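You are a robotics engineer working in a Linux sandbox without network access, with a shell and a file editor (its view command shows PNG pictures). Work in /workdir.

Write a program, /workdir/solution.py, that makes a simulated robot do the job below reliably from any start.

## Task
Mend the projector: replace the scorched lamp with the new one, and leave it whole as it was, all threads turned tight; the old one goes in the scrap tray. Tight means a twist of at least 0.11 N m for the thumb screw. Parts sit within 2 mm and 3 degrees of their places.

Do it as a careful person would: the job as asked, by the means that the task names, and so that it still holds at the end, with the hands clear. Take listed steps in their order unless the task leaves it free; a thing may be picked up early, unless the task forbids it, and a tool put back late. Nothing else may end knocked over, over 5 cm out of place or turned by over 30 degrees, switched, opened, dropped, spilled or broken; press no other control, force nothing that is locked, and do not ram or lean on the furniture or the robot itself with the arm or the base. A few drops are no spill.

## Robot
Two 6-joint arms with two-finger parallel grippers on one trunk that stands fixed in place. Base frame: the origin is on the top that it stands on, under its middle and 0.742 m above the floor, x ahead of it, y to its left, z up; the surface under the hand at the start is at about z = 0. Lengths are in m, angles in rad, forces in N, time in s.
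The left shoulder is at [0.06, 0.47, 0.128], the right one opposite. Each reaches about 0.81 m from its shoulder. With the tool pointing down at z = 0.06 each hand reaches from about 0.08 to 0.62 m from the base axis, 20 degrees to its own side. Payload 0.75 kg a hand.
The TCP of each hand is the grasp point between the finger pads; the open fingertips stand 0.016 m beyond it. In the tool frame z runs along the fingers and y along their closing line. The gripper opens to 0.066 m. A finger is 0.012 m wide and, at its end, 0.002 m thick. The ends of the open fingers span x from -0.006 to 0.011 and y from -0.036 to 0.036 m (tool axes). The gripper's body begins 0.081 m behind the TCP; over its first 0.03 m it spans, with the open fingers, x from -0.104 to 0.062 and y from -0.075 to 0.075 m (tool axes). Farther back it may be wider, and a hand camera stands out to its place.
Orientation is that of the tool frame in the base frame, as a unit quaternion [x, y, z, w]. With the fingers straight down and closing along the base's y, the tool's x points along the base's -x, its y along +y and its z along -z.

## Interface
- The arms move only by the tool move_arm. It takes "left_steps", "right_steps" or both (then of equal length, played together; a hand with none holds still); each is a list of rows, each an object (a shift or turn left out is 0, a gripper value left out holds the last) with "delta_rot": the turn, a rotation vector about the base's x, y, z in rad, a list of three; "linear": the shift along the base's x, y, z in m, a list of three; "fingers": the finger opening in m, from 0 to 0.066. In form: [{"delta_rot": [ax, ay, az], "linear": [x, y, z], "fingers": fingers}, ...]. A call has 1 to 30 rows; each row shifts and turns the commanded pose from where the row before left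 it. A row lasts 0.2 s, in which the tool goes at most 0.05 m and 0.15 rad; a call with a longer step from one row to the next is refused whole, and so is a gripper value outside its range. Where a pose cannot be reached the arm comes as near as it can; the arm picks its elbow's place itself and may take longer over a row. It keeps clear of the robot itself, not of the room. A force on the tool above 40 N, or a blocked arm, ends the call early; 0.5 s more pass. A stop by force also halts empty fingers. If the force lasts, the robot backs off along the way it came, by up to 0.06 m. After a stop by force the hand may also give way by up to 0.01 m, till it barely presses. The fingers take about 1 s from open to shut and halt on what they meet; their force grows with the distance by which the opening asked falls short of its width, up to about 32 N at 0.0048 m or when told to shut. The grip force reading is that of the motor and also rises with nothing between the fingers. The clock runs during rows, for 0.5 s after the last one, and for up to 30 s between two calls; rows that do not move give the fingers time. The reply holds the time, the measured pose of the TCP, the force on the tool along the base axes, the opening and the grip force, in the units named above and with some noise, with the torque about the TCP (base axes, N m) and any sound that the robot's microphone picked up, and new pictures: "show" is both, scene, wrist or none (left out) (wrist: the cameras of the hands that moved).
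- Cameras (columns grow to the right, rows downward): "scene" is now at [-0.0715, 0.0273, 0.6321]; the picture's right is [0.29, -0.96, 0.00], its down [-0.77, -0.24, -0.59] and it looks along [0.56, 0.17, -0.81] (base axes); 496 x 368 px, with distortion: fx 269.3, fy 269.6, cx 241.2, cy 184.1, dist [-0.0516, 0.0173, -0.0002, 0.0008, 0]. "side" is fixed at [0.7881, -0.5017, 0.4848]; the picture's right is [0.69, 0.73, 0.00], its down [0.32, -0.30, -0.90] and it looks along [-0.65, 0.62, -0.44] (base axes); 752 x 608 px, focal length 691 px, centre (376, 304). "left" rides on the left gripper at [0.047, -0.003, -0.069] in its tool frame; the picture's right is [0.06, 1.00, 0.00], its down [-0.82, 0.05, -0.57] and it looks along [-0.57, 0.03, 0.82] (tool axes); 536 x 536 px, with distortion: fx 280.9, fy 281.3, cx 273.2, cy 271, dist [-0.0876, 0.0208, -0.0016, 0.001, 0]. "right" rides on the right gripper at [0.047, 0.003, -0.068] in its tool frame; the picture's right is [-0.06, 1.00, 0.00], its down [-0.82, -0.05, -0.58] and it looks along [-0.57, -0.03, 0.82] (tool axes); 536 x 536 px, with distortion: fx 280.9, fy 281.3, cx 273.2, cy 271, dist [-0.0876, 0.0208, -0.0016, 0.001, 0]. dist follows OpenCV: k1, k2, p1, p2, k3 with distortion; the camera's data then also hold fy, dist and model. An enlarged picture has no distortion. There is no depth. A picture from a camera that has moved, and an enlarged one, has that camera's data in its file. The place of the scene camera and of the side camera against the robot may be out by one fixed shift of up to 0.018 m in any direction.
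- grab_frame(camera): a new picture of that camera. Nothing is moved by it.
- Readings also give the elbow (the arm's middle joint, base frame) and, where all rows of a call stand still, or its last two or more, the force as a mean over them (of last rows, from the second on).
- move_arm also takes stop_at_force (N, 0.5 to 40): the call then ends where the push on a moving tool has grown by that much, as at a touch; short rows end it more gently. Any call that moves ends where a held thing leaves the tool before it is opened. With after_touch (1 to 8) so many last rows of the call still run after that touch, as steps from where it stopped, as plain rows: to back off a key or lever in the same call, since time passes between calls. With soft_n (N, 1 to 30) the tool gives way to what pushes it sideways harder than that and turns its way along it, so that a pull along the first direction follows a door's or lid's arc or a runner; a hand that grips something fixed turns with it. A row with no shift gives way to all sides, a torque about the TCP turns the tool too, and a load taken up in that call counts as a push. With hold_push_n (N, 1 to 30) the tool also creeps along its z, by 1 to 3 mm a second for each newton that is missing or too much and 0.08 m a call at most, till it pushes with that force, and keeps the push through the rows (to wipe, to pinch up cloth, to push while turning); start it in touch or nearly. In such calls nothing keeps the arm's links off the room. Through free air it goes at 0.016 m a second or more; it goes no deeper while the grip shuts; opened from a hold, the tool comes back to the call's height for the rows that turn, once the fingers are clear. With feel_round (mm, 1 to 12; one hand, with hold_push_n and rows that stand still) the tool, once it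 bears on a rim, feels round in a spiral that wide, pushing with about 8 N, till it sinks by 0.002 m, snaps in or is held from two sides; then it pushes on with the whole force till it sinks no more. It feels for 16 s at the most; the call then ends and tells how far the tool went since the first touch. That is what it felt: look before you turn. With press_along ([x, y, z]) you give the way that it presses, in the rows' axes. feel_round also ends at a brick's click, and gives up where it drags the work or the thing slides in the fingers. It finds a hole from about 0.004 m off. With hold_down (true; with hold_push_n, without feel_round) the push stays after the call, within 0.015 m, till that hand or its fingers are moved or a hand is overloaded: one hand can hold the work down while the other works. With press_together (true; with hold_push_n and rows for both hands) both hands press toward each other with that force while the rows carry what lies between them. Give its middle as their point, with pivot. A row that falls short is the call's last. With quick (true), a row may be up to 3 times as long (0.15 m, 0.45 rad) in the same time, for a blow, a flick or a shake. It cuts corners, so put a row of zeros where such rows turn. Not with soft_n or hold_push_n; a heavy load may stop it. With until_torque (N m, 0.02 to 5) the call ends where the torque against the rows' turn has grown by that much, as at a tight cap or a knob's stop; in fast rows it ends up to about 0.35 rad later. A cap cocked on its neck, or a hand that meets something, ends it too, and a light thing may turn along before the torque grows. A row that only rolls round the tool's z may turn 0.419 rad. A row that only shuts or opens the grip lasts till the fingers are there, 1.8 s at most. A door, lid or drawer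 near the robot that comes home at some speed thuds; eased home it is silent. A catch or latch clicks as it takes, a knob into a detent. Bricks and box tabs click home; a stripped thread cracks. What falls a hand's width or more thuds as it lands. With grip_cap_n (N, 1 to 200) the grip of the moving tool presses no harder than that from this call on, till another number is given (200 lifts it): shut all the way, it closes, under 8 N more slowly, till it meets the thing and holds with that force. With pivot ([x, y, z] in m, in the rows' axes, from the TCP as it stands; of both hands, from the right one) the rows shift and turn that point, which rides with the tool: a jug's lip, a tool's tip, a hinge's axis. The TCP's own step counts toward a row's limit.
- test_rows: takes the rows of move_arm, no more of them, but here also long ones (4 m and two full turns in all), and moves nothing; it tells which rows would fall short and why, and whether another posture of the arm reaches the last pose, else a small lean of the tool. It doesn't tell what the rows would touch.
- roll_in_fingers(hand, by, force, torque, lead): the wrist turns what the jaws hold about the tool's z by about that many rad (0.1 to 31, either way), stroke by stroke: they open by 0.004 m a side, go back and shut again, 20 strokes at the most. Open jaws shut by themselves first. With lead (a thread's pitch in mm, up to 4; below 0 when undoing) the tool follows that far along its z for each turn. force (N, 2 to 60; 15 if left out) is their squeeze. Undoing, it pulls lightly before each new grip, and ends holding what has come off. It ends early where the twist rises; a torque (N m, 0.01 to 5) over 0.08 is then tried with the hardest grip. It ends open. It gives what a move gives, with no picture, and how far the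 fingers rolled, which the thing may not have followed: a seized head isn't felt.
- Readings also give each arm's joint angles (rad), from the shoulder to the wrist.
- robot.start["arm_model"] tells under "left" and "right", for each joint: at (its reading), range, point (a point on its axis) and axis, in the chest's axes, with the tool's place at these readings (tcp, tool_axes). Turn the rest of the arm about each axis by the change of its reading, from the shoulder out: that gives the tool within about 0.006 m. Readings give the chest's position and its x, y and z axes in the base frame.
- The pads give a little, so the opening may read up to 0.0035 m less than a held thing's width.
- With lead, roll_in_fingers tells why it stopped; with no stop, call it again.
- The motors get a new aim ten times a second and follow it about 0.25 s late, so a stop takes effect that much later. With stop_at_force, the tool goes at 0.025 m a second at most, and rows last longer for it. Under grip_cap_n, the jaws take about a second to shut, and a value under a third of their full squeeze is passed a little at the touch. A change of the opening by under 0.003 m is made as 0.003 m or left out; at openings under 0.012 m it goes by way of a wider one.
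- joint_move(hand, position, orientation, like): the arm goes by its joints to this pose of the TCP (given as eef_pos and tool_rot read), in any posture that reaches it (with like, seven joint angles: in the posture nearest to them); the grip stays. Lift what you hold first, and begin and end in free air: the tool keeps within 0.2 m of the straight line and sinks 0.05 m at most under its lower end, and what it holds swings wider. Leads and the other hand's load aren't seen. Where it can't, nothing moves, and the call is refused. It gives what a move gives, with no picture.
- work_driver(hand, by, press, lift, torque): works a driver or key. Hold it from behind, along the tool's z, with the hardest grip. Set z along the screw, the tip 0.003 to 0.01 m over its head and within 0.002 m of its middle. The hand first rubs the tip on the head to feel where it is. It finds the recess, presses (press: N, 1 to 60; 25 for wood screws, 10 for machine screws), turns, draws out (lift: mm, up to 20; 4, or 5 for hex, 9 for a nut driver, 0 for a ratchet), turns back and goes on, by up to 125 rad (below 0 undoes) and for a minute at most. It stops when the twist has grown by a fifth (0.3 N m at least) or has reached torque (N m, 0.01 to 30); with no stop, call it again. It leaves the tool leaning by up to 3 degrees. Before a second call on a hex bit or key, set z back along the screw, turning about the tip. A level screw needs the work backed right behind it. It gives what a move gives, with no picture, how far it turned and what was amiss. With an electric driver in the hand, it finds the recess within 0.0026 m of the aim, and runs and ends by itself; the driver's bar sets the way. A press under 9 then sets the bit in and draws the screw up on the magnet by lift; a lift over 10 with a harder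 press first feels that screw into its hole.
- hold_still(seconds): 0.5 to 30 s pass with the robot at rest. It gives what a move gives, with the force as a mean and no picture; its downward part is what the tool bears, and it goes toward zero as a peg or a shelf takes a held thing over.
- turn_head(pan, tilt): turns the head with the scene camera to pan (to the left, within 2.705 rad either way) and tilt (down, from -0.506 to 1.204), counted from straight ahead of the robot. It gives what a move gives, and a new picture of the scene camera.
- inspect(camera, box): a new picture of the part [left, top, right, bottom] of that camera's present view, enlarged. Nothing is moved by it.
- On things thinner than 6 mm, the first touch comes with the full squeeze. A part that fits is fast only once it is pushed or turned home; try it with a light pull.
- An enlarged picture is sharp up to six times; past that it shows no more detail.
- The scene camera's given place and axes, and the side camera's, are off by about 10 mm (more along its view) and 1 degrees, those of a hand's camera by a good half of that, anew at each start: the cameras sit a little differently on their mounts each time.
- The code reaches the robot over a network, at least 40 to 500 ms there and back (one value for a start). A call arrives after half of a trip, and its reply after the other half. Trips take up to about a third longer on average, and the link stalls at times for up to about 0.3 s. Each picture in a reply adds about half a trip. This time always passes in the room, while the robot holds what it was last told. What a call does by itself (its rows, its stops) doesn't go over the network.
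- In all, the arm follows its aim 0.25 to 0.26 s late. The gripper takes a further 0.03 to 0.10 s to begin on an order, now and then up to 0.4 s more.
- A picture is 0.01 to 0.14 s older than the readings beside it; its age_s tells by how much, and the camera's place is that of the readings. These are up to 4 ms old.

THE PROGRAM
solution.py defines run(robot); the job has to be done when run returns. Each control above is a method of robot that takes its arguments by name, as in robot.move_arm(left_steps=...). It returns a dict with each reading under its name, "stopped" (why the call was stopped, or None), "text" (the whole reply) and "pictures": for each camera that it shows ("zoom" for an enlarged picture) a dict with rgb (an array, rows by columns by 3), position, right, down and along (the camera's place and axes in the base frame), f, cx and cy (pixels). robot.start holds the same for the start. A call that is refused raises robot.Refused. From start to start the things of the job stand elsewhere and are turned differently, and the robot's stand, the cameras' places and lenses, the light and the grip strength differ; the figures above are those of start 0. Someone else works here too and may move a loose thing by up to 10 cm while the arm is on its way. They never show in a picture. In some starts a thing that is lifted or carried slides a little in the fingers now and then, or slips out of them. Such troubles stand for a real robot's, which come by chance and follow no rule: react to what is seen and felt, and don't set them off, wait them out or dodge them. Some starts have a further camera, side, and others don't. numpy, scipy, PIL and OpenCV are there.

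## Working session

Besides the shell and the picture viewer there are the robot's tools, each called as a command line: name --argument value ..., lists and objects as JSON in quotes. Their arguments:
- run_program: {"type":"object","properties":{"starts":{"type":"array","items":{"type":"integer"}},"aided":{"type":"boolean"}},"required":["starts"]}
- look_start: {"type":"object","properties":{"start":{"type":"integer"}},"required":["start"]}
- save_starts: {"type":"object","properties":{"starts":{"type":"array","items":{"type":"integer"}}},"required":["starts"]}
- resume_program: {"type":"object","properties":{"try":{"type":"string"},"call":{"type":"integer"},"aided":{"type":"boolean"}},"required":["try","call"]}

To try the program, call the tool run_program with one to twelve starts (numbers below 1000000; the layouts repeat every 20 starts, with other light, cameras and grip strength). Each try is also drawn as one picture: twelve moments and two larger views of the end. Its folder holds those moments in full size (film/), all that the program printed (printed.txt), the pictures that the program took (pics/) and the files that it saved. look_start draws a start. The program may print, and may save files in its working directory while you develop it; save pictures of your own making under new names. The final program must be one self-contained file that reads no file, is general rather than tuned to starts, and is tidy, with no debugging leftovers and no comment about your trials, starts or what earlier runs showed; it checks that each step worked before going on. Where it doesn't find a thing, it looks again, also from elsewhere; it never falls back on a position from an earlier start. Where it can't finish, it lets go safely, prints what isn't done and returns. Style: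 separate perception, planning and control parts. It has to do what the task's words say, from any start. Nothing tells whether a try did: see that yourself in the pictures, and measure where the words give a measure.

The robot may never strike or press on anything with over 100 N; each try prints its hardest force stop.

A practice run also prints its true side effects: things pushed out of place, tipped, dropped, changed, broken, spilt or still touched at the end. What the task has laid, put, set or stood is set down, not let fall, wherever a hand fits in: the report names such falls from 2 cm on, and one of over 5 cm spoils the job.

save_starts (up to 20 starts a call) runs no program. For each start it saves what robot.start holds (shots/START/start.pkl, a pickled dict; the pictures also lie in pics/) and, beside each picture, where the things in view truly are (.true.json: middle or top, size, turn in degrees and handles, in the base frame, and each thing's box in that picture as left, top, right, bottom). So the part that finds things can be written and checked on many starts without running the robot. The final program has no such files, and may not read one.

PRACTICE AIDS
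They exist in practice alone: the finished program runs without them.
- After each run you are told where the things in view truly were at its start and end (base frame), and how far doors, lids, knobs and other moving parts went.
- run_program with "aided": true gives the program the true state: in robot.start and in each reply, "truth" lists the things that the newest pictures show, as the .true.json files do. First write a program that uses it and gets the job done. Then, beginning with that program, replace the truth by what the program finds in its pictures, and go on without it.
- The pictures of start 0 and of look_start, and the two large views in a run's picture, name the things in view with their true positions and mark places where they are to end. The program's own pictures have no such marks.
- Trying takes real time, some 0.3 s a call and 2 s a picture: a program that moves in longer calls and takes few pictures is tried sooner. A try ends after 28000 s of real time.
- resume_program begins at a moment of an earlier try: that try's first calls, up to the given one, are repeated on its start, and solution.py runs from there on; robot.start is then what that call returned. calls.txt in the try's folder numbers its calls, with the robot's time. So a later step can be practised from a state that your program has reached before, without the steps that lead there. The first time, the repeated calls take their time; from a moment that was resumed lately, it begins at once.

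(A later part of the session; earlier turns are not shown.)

View /workdir/v/m2.png

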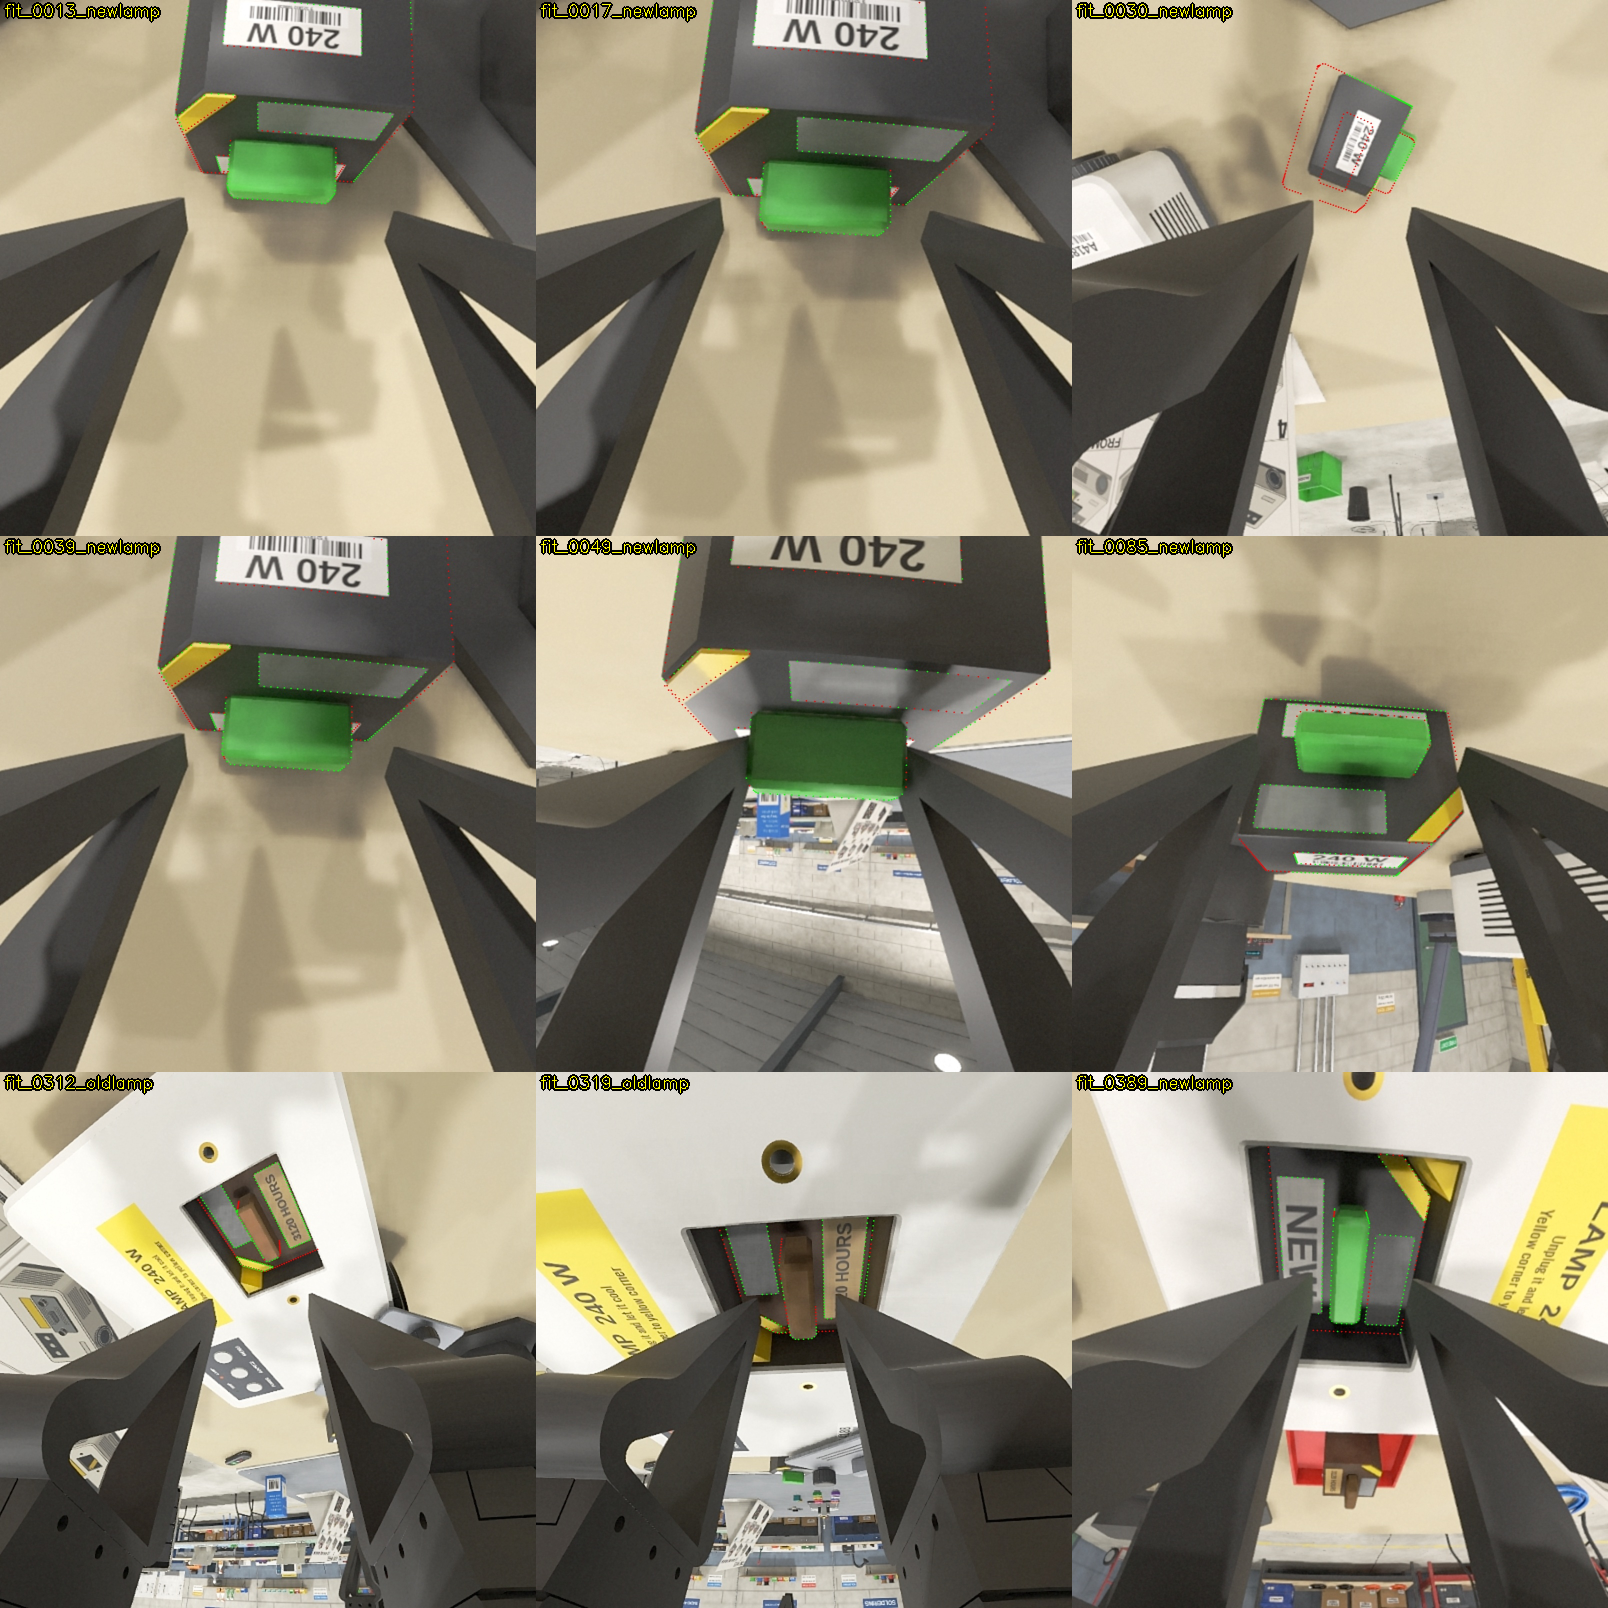

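```bash
cd /workdir && wc -l src/*.py devtail.py && cat src/a_head.py src/b_fit.py
```

```text
   74 src/a_head.py
  323 src/b_fit.py
  109 src/c_shapes.py
  164 src/d_find.py
  312 src/e_plan.py
  246 src/f_arm.py
  421 src/g_job.py
   84 devtail.py
 1733 total
"""Replace a projector's scorched lamp with two soft arms, guided by the hand cameras."""
import cv2
import numpy as np
from scipy import ndimage
from scipy.optimize import least_squares
from scipy.spatial import ConvexHull
from scipy.spatial.transform import Rotation

MM = 0.001
X, Y, Z = np.eye(3)


# ----------------------------------------------------------------------------------------------
# Geometry: a pose is a 4 x 4 matrix
# ----------------------------------------------------------------------------------------------

def unit(v):
    return np.asarray(v, float) / np.linalg.norm(v)


def pose(rot=None, at=(0, 0, 0)):
    out = np.eye(4)
    if rot is not None:
        out[:3, :3] = rot
    out[:3, 3] = at
    return out


def shift(x=0.0, y=0.0, z=0.0):
    return pose(at=(x, y, z))


def turn(rotvec):
    return pose(cv2.Rodrigues(np.asarray(rotvec, float))[0])


def inv(p):
    return pose(p[:3, :3].T, -p[:3, :3].T @ p[:3, 3])


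def apply(p, points):
    return np.asarray(points, float) @ p[:3, :3].T + p[:3, 3]


def rotvec(rot):
    return Rotation.from_matrix(rot[:3, :3]).as_rotvec()


def gap(a, b):
    """Shift and turn, along the outer axes, that take pose a to pose b."""
    return np.r_[b[:3, 3] - a[:3, 3], rotvec(b[:3, :3] @ a[:3, :3].T)]


def moved(p, step):
    """Pose p shifted, and turned about its own origin, by a step along the outer axes."""
    return pose(turn(step[3:])[:3, :3] @ p[:3, :3], p[:3, 3] + step[:3])


def wrap(angle):
    return (angle + np.pi) % (2 * np.pi) - np.pi


def heading(v):
    return np.arctan2(v[1], v[0])


def angle_between(a, b):
    return np.arccos(np.clip(unit(a) @ unit(b), -1, 1))


def upended(up):
    """The least turn that makes the direction up point upward."""
    axis = np.cross(up, Z)
    return turn(axis / max(np.linalg.norm(axis), 1e-9) * angle_between(up, Z))


# ----------------------------------------------------------------------------------------------
# Perception: fitting the edges of a known shape to pictures
# ----------------------------------------------------------------------------------------------

# Channels of a picture. STARK is the brightness, damped so that only strong edges count.
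LIGHT, STARK, BLUE, GREEN, YELLOW, RED, WARM = CHANNELS = range(7)


class Picture:
    """One camera picture with its lens, its reported pose and colour channels to find edges in."""

    def __init__(self, data):
        self.rgb = np.asarray(data["rgb"], np.float32)
        self.height, self.width = self.rgb.shape[:2]
        self.focal = np.array([data["f"], data.get("fy", data["f"])], float)
        self.centre = np.array([data["cx"], data["cy"]], float) - 0.5
        self.dist = np.array(data.get("dist", np.zeros(5)), float)
        axes = np.column_stack([data["right"], data["down"], data["along"]])
        self.reported = pose(Rotation.from_matrix(axes).as_matrix(), data["position"])
        r, g, b = np.moveaxis(self.rgb, 2, 0)
        self.channels = [(r + g + b) / 3, (r + g + b) / 18, b.copy(), 2 * (g - (r + b) / 2) - np.abs(r - b) / 2,
                         np.minimum(r, g) - b, r - np.maximum(g, b), 2 * r - b]
        self._cache = {}

    def project(self, points):
        """Pixels of points given in the camera's frame."""
        depth = np.maximum(points[..., 2], 1e-4)
        x, y = np.clip(points[..., 0] / depth, -3, 3), np.clip(points[..., 1] / depth, -3, 3)
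        k1, k2, p1, p2, k3 = self.dist
        r2 = x * x + y * y
        gain = 1 + r2 * (k1 + r2 * (k2 + r2 * k3))
        return self.centre + self.focal * np.stack(
            [x * gain + 2 * p1 * x * y + p2 * (r2 + 2 * x * x),
             y * gain + 2 * p2 * x * y + p1 * (r2 + 2 * y * y)], -1)

    def rays(self, pixels):
        """Directions of pixels in the camera's frame."""
        pixels = np.atleast_2d(np.asarray(pixels, float))
        rays = np.c_[(pixels - self.centre) / self.focal, np.ones(len(pixels))]
        for _ in range(8):
            rays[:, :2] += (pixels - self.project(rays)) / self.focal
        return rays

    def inside(self, pixels, margin=2):
        return np.all((pixels > margin) & (pixels < [self.width - 1 - margin, self.height - 1 - margin]), -1)

    def smooth(self, channel, blur):
        if (channel, blur) not in self._cache:
            self._cache[channel, blur] = cv2.GaussianBlur(self.channels[channel], (0, 0), blur)
        return self._cache[channel, blur]

    def sample(self, channel, pixels, blur=0.6):
        pixels = np.asarray(pixels, np.float32).reshape(-1, *np.shape(pixels)[-2:])
        return cv2.remap(self.smooth(channel, blur), pixels[..., 0].copy(), pixels[..., 1].copy(),
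                         cv2.INTER_LINEAR, borderMode=cv2.BORDER_REPLICATE)

    def slopes(self, blur):
        """For each channel the direction in which it rises; the length saturates at 1 on clear edges."""
        if ("slopes", blur) not in self._cache:
            floor = (self.smooth(LIGHT, 2 * blur) + 25) * 0.05 / blur
            out = []
            for channel in CHANNELS:
                dy, dx = np.gradient(self.smooth(channel, blur))
                out.append(np.dstack([dx, dy]) / np.sqrt(dx * dx + dy * dy + floor * floor)[..., None])
            self._cache["slopes", blur] = np.pad(np.array(out), [(0, 0), (1, 1), (1, 1), (0, 0)])
        return self._cache["slopes", blur]


class Shape:
    """Edge points of a rigid thing, and convex blocks that hide what lies behind them.

    Each edge point holds its place, its tangent, the side on which its colour channel is higher and
    the normals of the two faces that meet there; it shows when just one of these faces the camera.
    Shapes are drawn in millimetres and kept in metres.
    """

    def __init__(self, *parts):
        self.edges = np.concatenate([np.zeros((0, 5, 3))] + [p.edges for p in parts])
        self.channel = np.concatenate([np.zeros(0, int)] + [p.channel for p in parts])
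        self.blocks = [block for p in parts for block in p.blocks]

    def placed(self, where):
        out = Shape(self)
        out.edges = self.edges @ where[:3, :3].T
        out.edges[:, 0] += where[:3, 3]
        out.blocks = [block @ inv(where) for block in self.blocks]
        return out

    def bare(self, margin=0.0):
        """The blocks alone, grown by a margin, for a thing that only stands in the way."""
        out = Shape()
        out.blocks = [block - [0, 0, 0, margin] for block in self.blocks]
        return out

    def showing(self, eye):
        """Which edge points are seen from the point eye."""
        view = eye - self.edges[:, 0]
        view /= np.linalg.norm(view, axis=1, keepdims=True)
        facing = np.einsum("nkj,nj->nk", self.edges[:, 3:], view)
        seen = (facing[:, 0] > 1e-6) != (facing[:, 1] > 1e-6)
        seen[seen] = ~self.hides(self.edges[seen, 0], eye)
        return seen

    def hides(self, points, eye):
        """Which points lie behind a block, seen from the point eye."""
        hidden = np.zeros(len(points), bool)
        for block in self.blocks:
            at_point = points @ block[:, :3].T + block[:, 3] + 0.05 * MM
            at_eye = block[:, :3] @ eye + block[:, 3] + 0.05 * MM
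            with np.errstate(divide="ignore", invalid="ignore"):
                crossing = at_point / (at_point - at_eye)
            enters = np.where(at_point > 0, np.where(at_eye > 0, np.inf, crossing), 0).max(1)
            leaves = np.where((at_point <= 0) & (at_eye > 0), crossing, 1).min(1)
            hidden |= enters < leaves
        return hidden


def line(a, b, side, channel, faces=(Z, (0, 0, 0)), step=2.0, trim=0.0):
    """An edge from a to b whose channel is higher toward side."""
    a, b = np.asarray(a, float), np.asarray(b, float)
    length = np.linalg.norm(b - a)
    count = max(1, int((length - 2 * trim) / step + 0.37))
    out = Shape()
    out.edges = np.tile([a, unit(b - a), unit(side), faces[0], faces[1]], (count, 1, 1))
    out.edges[:, 0] = MM * (a + np.outer(trim + (np.arange(count) + 0.5) / count * (length - 2 * trim), unit(b - a)))
    out.channel = np.full(count, channel)
    return out


def patch(corners, channel, higher_inside, step=2.0, trim=0.0):
    """The border of a flat printed patch; the corners run anticlockwise, seen from outside."""
    corners = np.asarray(corners, float)
    normal = unit(np.cross(corners[1] - corners[0], corners[2] - corners[1]))
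    sign = 1 if higher_inside else -1
    return Shape(*[line(a, b, sign * np.cross(normal, b - a), channel, (normal, np.zeros(3)), step, trim)
                   for a, b in zip(corners, np.roll(corners, -1, 0))])


def block(corners):
    out = Shape()
    out.blocks = [np.unique(ConvexHull(MM * np.asarray(corners, float)).equations.round(7), axis=0)]
    return out


def solid(rings, channel, higher_inside, step=2.0, skip_foot=False):
    """The outline of a convex body stacked from level, anticlockwise rings of corners."""
    rings = np.asarray(rings, float)
    ahead = np.roll(rings, -1, 1)
    walls = np.cross(ahead[:-1] - rings[:-1], rings[1:] - rings[:-1])
    walls /= np.linalg.norm(walls, axis=2, keepdims=True)
    count = rings.shape[1]
    layers = np.concatenate([np.tile(-Z, (1, count, 1)), walls, np.tile(Z, (1, count, 1))])
    sign = -1 if higher_inside else 1
    parts = [block(rings.reshape(-1, 3))]
    for k in range(len(rings)):
        for i in range(count):
            if k or not skip_foot:
                faces = layers[k, i], layers[k + 1, i]
                parts.append(line(rings[k, i], ahead[k, i], sign * sum(faces), channel, faces, step))
            if k + 1 < len(rings):
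                faces = walls[k, i - 1], walls[k, i]
                parts.append(line(rings[k, i], rings[k + 1, i], sign * sum(faces), channel, faces, step))
    return Shape(*parts)


def rectangle(x0, x1, y0, y1, z, radius=0.0, cuts=4):
    """Anticlockwise corners of a level rectangle, rounded if a radius is given."""
    corners = []
    for k, (x, y) in enumerate([(x1 - radius, y1 - radius), (x0 + radius, y1 - radius),
                                (x0 + radius, y0 + radius), (x1 - radius, y0 + radius)]):
        for a in (k + np.linspace(0, 1, cuts + 1 if radius else 1)) * np.pi / 2:
            corners.append((x + radius * np.cos(a), y + radius * np.sin(a), z))
    return np.array(corners)


def circle(x, y, z, radius, cuts=24):
    a = (np.arange(cuts) + 0.5) * 2 * np.pi / cuts
    return np.c_[x + radius * np.cos(a), y + radius * np.sin(a), np.full(cuts, z)]


class View:
    """A picture, the pose of its camera in some frame, and what stands in the way in that frame."""

    def __init__(self, picture, camera, obstacles=None):
        self.picture, self.camera = picture, camera
        self.obstacles = obstacles or Shape()

    def pixels(self, points):
        return self.picture.project(apply(inv(self.camera), points))

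    def on_level(self, pixels, height):
        """Where the rays of pixels meet a level plane."""
        rays = self.picture.rays(pixels) @ self.camera[:3, :3].T
        return self.camera[:3, 3] + rays * ((height - self.camera[2, 3]) / rays[:, 2:])

    def outline(self, shape, where):
        """Indices, pixels and picture normals (toward the higher side) of the edge points in sight."""
        eye = self.camera[:3, 3]
        index = np.flatnonzero(shape.showing(apply(inv(where), eye)))
        to_camera = inv(self.camera) @ where
        points = apply(to_camera, shape.edges[index, 0])
        tangent, side = np.moveaxis(shape.edges[index, 1:3] @ to_camera[:3, :3].T, 1, 0)
        pixels = self.picture.project(points)
        along = self.picture.project(points + 1e-4 * tangent) - pixels
        normals = along[:, ::-1] * [1, -1] / (np.linalg.norm(along, axis=1, keepdims=True) + 1e-12)
        normals *= np.sign(np.sum(normals * (self.picture.project(points + 1e-4 * side) - pixels), 1))[:, None]
        keep = (points[:, 2] > 0.01) & self.picture.inside(pixels)
        keep[keep] = ~self.obstacles.hides(apply(where, shape.edges[index[keep], 0]), eye)
        return index[keep], pixels[keep], normals[keep]

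    def offsets(self, channels, pixels, normals, reach):
        """How far along each normal the clearest rising edge lies, and a weight for its clearness."""
        steps = np.arange(-reach - 1, reach + 1.01, 0.5)
        along = normals[:, None, ::-1] * [1, -1]
        profile = np.zeros((len(pixels), len(steps)))
        for channel in np.unique(channels):
            pick = channels == channel
            across = pixels[pick, None] + normals[pick, None] * steps[:, None]
            profile[pick] = sum(self.picture.sample(channel, across + k * along[pick]) for k in (-1, 0, 1)) / 3
        rise = profile[:, 2:] - profile[:, :-2]
        steps = steps[1:-1]
        peaks = np.where((rise[:, 1:-1] >= rise[:, :-2]) & (rise[:, 1:-1] > rise[:, 2:]), rise[:, 1:-1], 0)
        best = 1 + np.argmax(peaks * (1 - 0.6 * (steps[1:-1] / reach) ** 2), 1)
        rows = np.arange(len(pixels))
        before, top, after = rise[rows, best - 1], rise[rows, best], rise[rows, best + 1]
        fine = np.clip(0.5 * (after - before) / np.maximum(2 * top - before - after, 1e-6), -0.5, 0.5)
        contrast = peaks[rows, best - 1] / (self.picture.sample(LIGHT, pixels, 2.0)[0] + 25)
        return steps[best] + 0.5 * fine, np.clip((contrast - 0.025) / 0.04, 0, 1)

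    def best_shift(self, shape, where, reach, blur=1.5):
        """Score and size of the picture shift within reach that best lays the outline on edges."""
        index, pixels, normals = self.outline(shape, where)
        if len(index) < 10:
            return -1.0, np.zeros(2)
        thin = slice(None, None, max(1, len(index) // 200))
        channels, pixels, normals = shape.channel[index[thin]], pixels[thin], normals[thin]
        steps = np.arange(-int(reach / blur), int(reach / blur) + 1) * blur
        u = np.clip(np.rint(pixels[:, :1] + steps).astype(int) + 1, 0, self.picture.width + 1)
        v = np.clip(np.rint(pixels[:, 1:] + steps).astype(int) + 1, 0, self.picture.height + 1)
        slopes = self.picture.slopes(blur)[channels[:, None, None], v[:, :, None], u[:, None, :]]
        scores = np.mean(np.maximum(np.einsum("nvuk,nk->nvu", slopes, normals.astype(np.float32)), 0) ** 3, 0)
        row, column = np.unravel_index(np.argmax(scores), scores.shape)
        return scores[row, column], np.array([steps[column], steps[row]])


class Fit:
    """A fitted pose, with the share and count of edge points that agree with it.

    firmness is that share again, among the points that pin the pose down in its least confirmed direction.
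    """

    def __init__(self, where, share=0.0, count=0.0, firmness=0.0):
        self.pose, self.share, self.count, self.firmness = where, share, count, firmness
        self.merit = share * np.sqrt(count)

    def good(self, share=0.6, count=35):
        return self.share >= share and self.count >= count


def nudged(where, step):
    """A pose shifted and turned along its own axes."""
    return where @ pose(turn(step[3:])[:3, :3], step[:3])


def refine(views, shape, start, slack, reaches=(8, 5, 3, 2, 2), prior=None):
    """Pose of a shape near start that lays its edges on the pictures' edges.

    slack holds how far the pose may be expected to shift and turn from prior along its own axes.
    """
    where, prior = start, start if prior is None else prior
    stiffness = np.diag(1 / np.asarray(slack, float) ** 2)
    for reach in reaches:
        rows, misses, weights = [], [], []
        for view in views:
            index, pixels, normals = view.outline(shape, where)
            if len(index) == 0:
                continue
            miss, weight = view.offsets(shape.channel[index], pixels, normals, reach)
            points = shape.edges[index, 0]
            pull = np.stack([np.sum((view.pixels(apply(where, points + 1e-5 * axis)) - pixels) * normals, 1) / 1e-5
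                             for axis in np.eye(3)], 1)
            rows.append(np.c_[pull, np.cross(points, pull)])
            misses.append(miss)
            weights.append(weight)
        if not rows:
            return Fit(start)
        rows, misses, weights = np.concatenate(rows), np.concatenate(misses), np.concatenate(weights)
        drift = inv(prior) @ where
        drift = np.r_[drift[:3, 3], rotvec(drift)]
        step = np.zeros(6)
        for width in np.geomspace(1.5 * reach, max(0.5 * reach, 1.0), 6):
            trust = weights * np.maximum(1 - ((misses - rows @ step) / width) ** 2, 0) ** 2
            normal = rows.T @ (rows * trust[:, None]) + stiffness
            step = np.linalg.solve(normal, rows.T @ (trust * misses) - stiffness @ drift)
        where = nudged(where, step)
    agree = weights * (np.abs(misses - rows @ step) < 0.8)
    confirmed = np.linalg.solve(rows.T @ rows + stiffness, rows.T @ (rows * agree[:, None]) + stiffness)
    return Fit(where, agree.mean(), agree.sum(), np.linalg.eigvals(confirmed).real.min())


def swung(view, where, shift_px):
    """A pose swung about the camera so that its picture moves by about shift_px."""
    tilt = shift_px / view.picture.focal
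    return view.camera @ turn([-tilt[1], tilt[0], 0]) @ inv(view.camera) @ where


def slid(view, where, shift_px):
    """A pose slid level so that its picture moves by shift_px."""
    start = view.pixels(where[:3, 3])
    return pose(where[:3, :3], view.on_level(start + shift_px, where[2, 3])[0])


def search(views, shape, guesses, slack, reach, move=swung, keep=3, blur=1.5, prior=None):
    """The best fit from several guessed poses, each first shifted by up to reach pixels."""
    scored = []
    for guess in guesses:
        score, shift_px = views[0].best_shift(shape, guess, reach, blur)
        scored.append((score, move(views[0], guess, shift_px)))
    scored.sort(key=lambda item: -item[0])
    fits = [refine(views, shape, start, slack, prior=prior) for _, start in scored[:keep]]
    return max(fits, key=lambda fit: fit.merit)
```

```bash
cd /workdir && cat src/c_shapes.py src/d_find.py
```

```text
# ----------------------------------------------------------------------------------------------
# Perception: the shapes of the fingers and of the job's things
# ----------------------------------------------------------------------------------------------

TOP = 0.107            # height of the projector's top; its frame lies there, in the middle of the lamp bay
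TRAY_FLOOR = 0.004
LAMP_HOME = -0.025     # a seated lamp's top against the projector's top
LIP = 0.003            # the cover's lip stands this far below its plate
SCREW_Y = 0.056        # the screws sit this far to either side of the bay's middle
SCREW_HOME = 0.021     # height of a screw's top over the cover's underside when it sits right down
SCREW_NECK = 0.023     # a screw's frame lies on its axis, this far below its top
CASE = (-70, 140, -93, 197)                            # the projector's outline, mm
LAMP_BOX = np.array([[-29.6, -38.8, -56], [29.6, 38.8, 0]]) * MM


def box(x0, x1, y0, y1, z0, z1):
    return block(np.r_[rectangle(x0, x1, y0, y1, z0), rectangle(x0, x1, y0, y1, z1)])


def finger_edges(opening):
    """The straight edges of both fingers that the hand's camera sees, in the tool frame."""
    parts, faces = [], (unit([1, 0, -1]), np.zeros(3))
    for s in (-1, 1):
        near, far, root, ridge, shoulder = [
            (x, s * (opening / 2 / MM + y), z) for x, y, z in
            [(6.75, 0.1, 16), (-1.75, 0, 15.8), (-25.3, 6.54, -48), (8.44, 2.7, 14), (15.2, 17.56, -20)]]
        parts += [line(near, far, Z, STARK, faces, 0.5, 1.0), line(far, root, -X - s * Y, STARK, faces, 1.5, 1.5),
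                  line(ridge, shoulder, X + s * Y + Z, STARK, faces, 1.0)]
    return Shape(*parts)


def gripper_blocks(opening):
    """What the gripper hides from its own camera, in the tool frame."""
    blade = [(-3, -1, 17), (9.5, -1, 17), (9.5, 3.5, 17), (-3, 3.5, 17),
             (-32, 6, -60), (24, 5, -60), (24, 37, -60), (-32, 37, -60)]
    knuckle = [(x, y, z) for x, z in [(20, -38), (27, -50), (27, -75), (-30, -75)] for y in (4, 42)]
    return Shape(box(-104, 25, -80, 80, -100, -75),
                 *[block([(x, s * (opening / 2 / MM + y), z) for x, y, z in corners])
                   for s in (-1, 1) for corners in (blade, knuckle)])


def projector_shape():
    """The projector's top: its warning label, its key panel and its rounded rim."""
    return Shape(
        patch(rectangle(53.1, 86.9, -54.9, 54.9, 0), BLUE, False, trim=1),
        patch(rectangle(60.1, 119.8, 74.1, 173.6, 0), BLUE, False, trim=1),
        *[patch(circle(88.1, 122.6 + k * 30.7, 1.3, 8.8, 12), BLUE, True, 4) for k in (-1, 0, 1)],
        solid([rectangle(*CASE, -3.5, 15), rectangle(-66.5, 136.5, -89.5, 193.5, 0, 11.5)], BLUE, True, 5))


def lettering_shape():
    """Straight edges of the warning label's big letters; each runs with the yellow to its left."""
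    edges = [(75.6, 33.93, 82.5, 33.93), (82.5, 32.32, 77, 32.32), (75.35, 28.6, 75.35, 33.7), (81.5, 22.68, 75.8, 20.61),
             (75.6, 19.22, 82.5, 19.22), (82.5, 11.68, 75.6, 11.68), (82.8, 9.8, 82.8, 6), (77.8, 8.65, 75.6, 8.65),
             (75.3, -7.9, 75.3, -3), (80.5, -20.33, 77.5, -20.33), (75.8, -25.68, 81.5, -24.17), (81.5, -33.93, 75.8, -32.39)]
    return Shape(*[line((x0, y0, 0), (x1, y1, 0), (y0 - y1, x1 - x0, 0), LIGHT, step=1.5) for x0, y0, x1, y1 in edges])


def bay_shape():
    """What the cover hides: the bay's rim and the two brass inserts."""
    rim = rectangle(-30.75, 30.75, -40, 40, 0)
    return Shape(*[line(a, b, Z - unit(np.cross(Z, b - a)), BLUE, (Z, unit(np.cross(Z, b - a))), 2, 4)
                   for a, b in zip(rim, np.roll(rim, -1, 0))],
                 *[patch(circle(0, s * SCREW_Y / MM, 0.1, 5, 12), BLUE, False) for s in (-1, 1)])


def case_blocks():
    """The projector's body round its bay."""
    x0, x1, y0, y1 = CASE
    return Shape(*[box(*part, -TOP / MM, 0) for part in
                   [(x0, -31, y0, y1), (31, x1, y0, y1), (x0, x1, 40, y1), (x0, x1, y0, -40)]])


def cover_shape():
    """The lamp cover; its frame lies in the middle of the plate's underside."""
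    return Shape(
        solid([rectangle(-42, 42, -69.05, 69.05, z, 6.1) for z in (0.1, 2.74)], WARM, False),
        *[patch(rectangle(x - 1.2, x + 1.2, -35, 35, 3.8), LIGHT, False, 4) for x in (-30, -24, -18, 18, 24, 30)],
        box(-6.5, 6.5, -18.5, 18.5, 4, 20.5))


def lamp_marks(tab_channel):
    """A lamp's tab and the marks beside it; its frame lies at the foot of the tab, x away from the lens."""
    tab = [rectangle(-5.9, 5.9, -20.7, 20.7, z, 1.8, 1) for z in (0, 19.3)] + [rectangle(-4, 4, -19, 19, 21.1, 0.7, 1)]
    return Shape(solid(tab, tab_channel, True, 2, skip_foot=True),
                 patch(rectangle(-27.2, -10.2, -28.75, 28.75, 0.1), LIGHT, True, 2, 0.5),
                 patch(rectangle(11, 27, -33.7, 10, 0.1), BLUE, True, 2, 0.5),
                 patch([(29.7, 16, 0.3), (29.7, 25.3, 0.3), (17.1, 37.9, 0.3), (7.8, 37.9, 0.3)], YELLOW, True, 2, 0.3))


def lamp_shape(tab_channel):
    def ring(z, inset):
        x, y, cut = 29.6 - inset, 38.8 - inset, 13.6 - 0.586 * inset
        return [(x, y - cut, z), (x - cut, y, z), (-x, y, z), (-x, -y, z), (x, -y, z)]

    label = [(29.7, -21.9, -34.5), (29.7, 21.9, -34.5), (29.7, 21.9, -16.5), (29.7, -21.9, -16.5)]
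    return Shape(solid([ring(-55.6, 2.6), ring(-52.8, 0), ring(0, 0)], LIGHT, False), lamp_marks(tab_channel),
                 patch(label, STARK, True, 2, 0.5))


PROJECTOR, CASE_BLOCKS, COVER = projector_shape(), case_blocks(), cover_shape()
PROJECTOR_CLOSE_UP = Shape(PROJECTOR, lettering_shape(), bay_shape())
SCREW = solid([circle(0, 0, SCREW_NECK / MM - z, 11.15) for z in (13.1, 2.4)], LIGHT, False)
NEW_LAMP, OLD_LAMP = lamp_shape(GREEN), lamp_shape(RED)
TRAY = solid([rectangle(-70, 70, -85, 85, z) for z in (0, 28)], RED, True, 4)
TRAY_WALLS = Shape(*[box(*part, 0, 28) for part in
                     [(-70, -67, -85, 85), (67, 70, -85, 85), (-70, 70, -85, -82), (-70, 70, 82, 85)]])


# ----------------------------------------------------------------------------------------------
# Perception: finding things whose place is not known yet
# ----------------------------------------------------------------------------------------------

LOOSE = np.array([0.03, 0.03, 0.03, 0.1, 0.1, 0.1])     # slack of a fit that may move freely
FLAT = np.array([0.02, 0.02, 0.02, 0.05, 0.05, 0.05])   # slack of a fit near a resting pose


def hand_camera_mount(picture, nominal, opening):
    """The camera's true pose in the tool frame, from how the fingers lie in its picture."""
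    def across(view, guess, shift_px):
        return pose(at=guess[:3, 3] + view.camera[:3, :2] @ (shift_px / picture.focal * 0.09))

    guesses = [pose(at=nominal[:3, 2] * depth) for depth in np.arange(-0.021, 0.0211, 0.003)]
    fit = search([View(picture, nominal)], finger_edges(opening), guesses, [0.008, 0.005, 0.008, 0.007, 0.007, 0.007],
                 30, across, prior=np.eye(4))
    return inv(fit.pose) @ nominal, fit


def peaks(view, level, score, size, least=0.3):
    """Places on a level plane where a patch of that size outscores its surroundings, best first."""
    cell = 0.005
    grid = np.stack(np.meshgrid(np.arange(-0.2, 0.65, cell), np.arange(-0.7, 0.75, cell), [level]), -1)[:, :, 0]
    points = apply(inv(view.camera), grid)
    pixels = view.picture.project(points)
    seen = view.picture.inside(pixels) & (points[..., 2] > 0.6 * np.hypot(points[..., 0], points[..., 1]))
    seen[seen] = ~view.obstacles.hides(grid[seen], view.camera[:3, 3])
    if not seen.any():
        return []
    channels = [view.picture.sample(channel, pixels, 1.0) for channel in CHANNELS]
    values = np.where(seen, score(channels, np.median(channels[LIGHT][seen])), 0).astype(np.float32)
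    contrast = ndimage.gaussian_filter(values, 0.3 * size / cell) - 0.7 * ndimage.gaussian_filter(values, size / cell)
    found = (contrast == ndimage.maximum_filter(contrast, int(size / cell))) & (contrast > least)
    return list(grid[found][np.argsort(-contrast[found])])


def is_yellow(channels, usual):
    return channels[YELLOW] > 0.75 * channels[LIGHT] + 10


def is_red(channels, usual):
    return channels[RED] > 0.9 * channels[LIGHT] + 10


def is_dark(channels, usual):
    return (channels[LIGHT] < 0.5 * usual) + 2.0 * (channels[GREEN] > 0.8 * channels[LIGHT] + 15)


def is_bluish(channels, usual):
    return (channels[BLUE] > 1.03 * channels[LIGHT]) & (channels[LIGHT] < usual)


def spun(at, rots, count, span=2 * np.pi):
    """Poses at a place: each of the orientations, turned about the upright in count steps."""
    return [pose(at=at) @ turn(Z * span * k / count) @ rot for rot in rots for k in range(count)]


def rummage(view, shape, guesses, reach, slack=FLAT):
    """The best fit from guesses that may be reach metres off sideways."""
    scale = view.picture.focal[0] / np.linalg.norm(guesses[0][:3, 3] - view.camera[:3, 3])
    blur = float(np.clip(np.round(0.005 * scale) / 2, 1, 4))
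    return search([view], shape, guesses, slack, reach * scale, slid, 5, blur)


def track(view, shape, where, reach, slack=FLAT):
    """The fit of a thing that is expected within reach of a pose."""
    near = refine([view], shape, where, slack)
    if near.good(0.8) and near.firmness > 0.5:
        return near
    guesses = [moved(where, np.r_[0, 0, rise, 0, 0, yaw]) for rise in (0, -0.006, 0.006) for yaw in (0, -0.08, 0.08)]
    far = rummage(view, shape, guesses, reach)
    return far if far.merit > 1.1 * near.merit else near


def best_of(fits, least):
    """The first fit that is clearly right, else the best one that is good enough, else None."""
    best = None
    for fit in fits:
        if fit.good(least) and (best is None or fit.share > best.share):
            best = fit
        if fit.good(least + 0.15):
            break
    return best


def lamp_height(up):
    """Height of a resting lamp's frame over its support, if its own axis up points upward."""
    return -np.min(LAMP_BOX @ up)


def lamp_rests(spot, level):
    """Poses of a lamp that rests on any of its five flat sides, with its body's middle over a spot."""
    rests = [shift(z=lamp_height(up)) @ upended(up) for up in (X, Z, -X, Y, -Y)]
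    rests = [shift(*-apply(rest, LAMP_BOX.mean(0))[:2]) @ rest for rest in rests]
    return spun((spot[0], spot[1], level), rests, 24)


def screw_rests(cover, side):
    """Poses of a screw in a hole of the cover: upright at several heights, or tipped to any side."""
    hole = cover @ shift(0, side * SCREW_Y, 0.0027)
    tipped = [turn(X * 0.54) @ shift(z=0.002)]
    return [hole @ shift(z=z) for z in (-0.0047, 0, 0.0053)] + [hole @ rest for rest in spun((0, 0, 0), tipped, 16)]


def upward_axis(thing):
    """The thing's own axis that points most nearly upward."""
    return max([X, -X, Y, -Y, Z, -Z], key=lambda axis: (thing[:3, :3] @ axis)[2])


def levelled(where, height):
    """A pose with its small tilt taken out, at that height."""
    rot = upended(where[:3, :3] @ upward_axis(where))[:3, :3] @ where[:3, :3]
    return pose(rot, np.r_[where[:2, 3], height])


def grounded(view, where, height):
    """A pose seen from afar, levelled and moved along its line of sight to that height."""
    return pose(levelled(where, height)[:3, :3], view.on_level(view.pixels(where[:3, 3]), height)[0])


def over_case(projector, point, margin=0.0):
    """Whether a point lies over the projector."""
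    x, y, _ = apply(inv(projector), point) / MM
    return CASE[0] - margin / MM < x < CASE[1] + margin / MM and CASE[2] - margin / MM < y < CASE[3] + margin / MM


def spots_on_supports(view, projector, rise, score, size):
    """Likely places of a thing of that height on the projector or the table, at the height of the support."""
    on_top = [spot for spot in peaks(view, TOP + rise, score, size, 0.15) if over_case(projector, spot, 0.02)]
    on_table = [spot for spot in peaks(view, rise, score, size, 0.15) if not over_case(projector, spot, -0.02)]
    return [spot - rise * Z for spot in on_table[:5] + on_top[:3]]


def find_projector(view):
    """The projector's pose in a view, or None."""
    fit = best_of((rummage(view, PROJECTOR, spun(spot, [shift(-0.07)], 48), 0.02)
                   for spot in peaks(view, TOP, is_yellow, 0.05, 0.15)[:5]), 0.45)
    return fit and grounded(view, fit.pose, TOP)


def find_tray(view):
    """The tray's pose in a view, or None."""
    fit = best_of((rummage(view, TRAY, spun(spot * [1, 1, 0], [np.eye(4)], 18, np.pi), 0.05)
                   for spot in peaks(view, 0.015, is_red, 0.12, 0.15)[:3]), 0.45)
    return fit and grounded(view, fit.pose, 0.0)


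def find_cover(view, closer, projector):
    """The cover's pose in a view, or None; closer gives a better view round a point."""
    fit = best_of((rummage(closer(view, spot, 0.11), COVER, spun(spot + LIP * Z, [np.eye(4)], 24, np.pi), 0.04)
                   for spot in spots_on_supports(view, projector, LIP, is_bluish, 0.09)), 0.45)
    return fit and grounded(view, fit.pose, LIP + TOP * (fit.pose[2, 3] > TOP / 2))


def find_lamp(view, closer, projector, shape):
    """A lamp's pose in a view, or None; closer gives a better view round a point."""
    fit = best_of((rummage(closer(view, spot + 0.035 * Z, 0.085), shape, lamp_rests(spot, spot[2]), 0.035)
                   for spot in spots_on_supports(view, projector, 0.035, is_dark, 0.07)), 0.45)
    if fit is None:
        return None
    height = lamp_height(upward_axis(fit.pose))
    return grounded(view, fit.pose, height + TOP * (fit.pose[2, 3] - height > TOP / 2))
```

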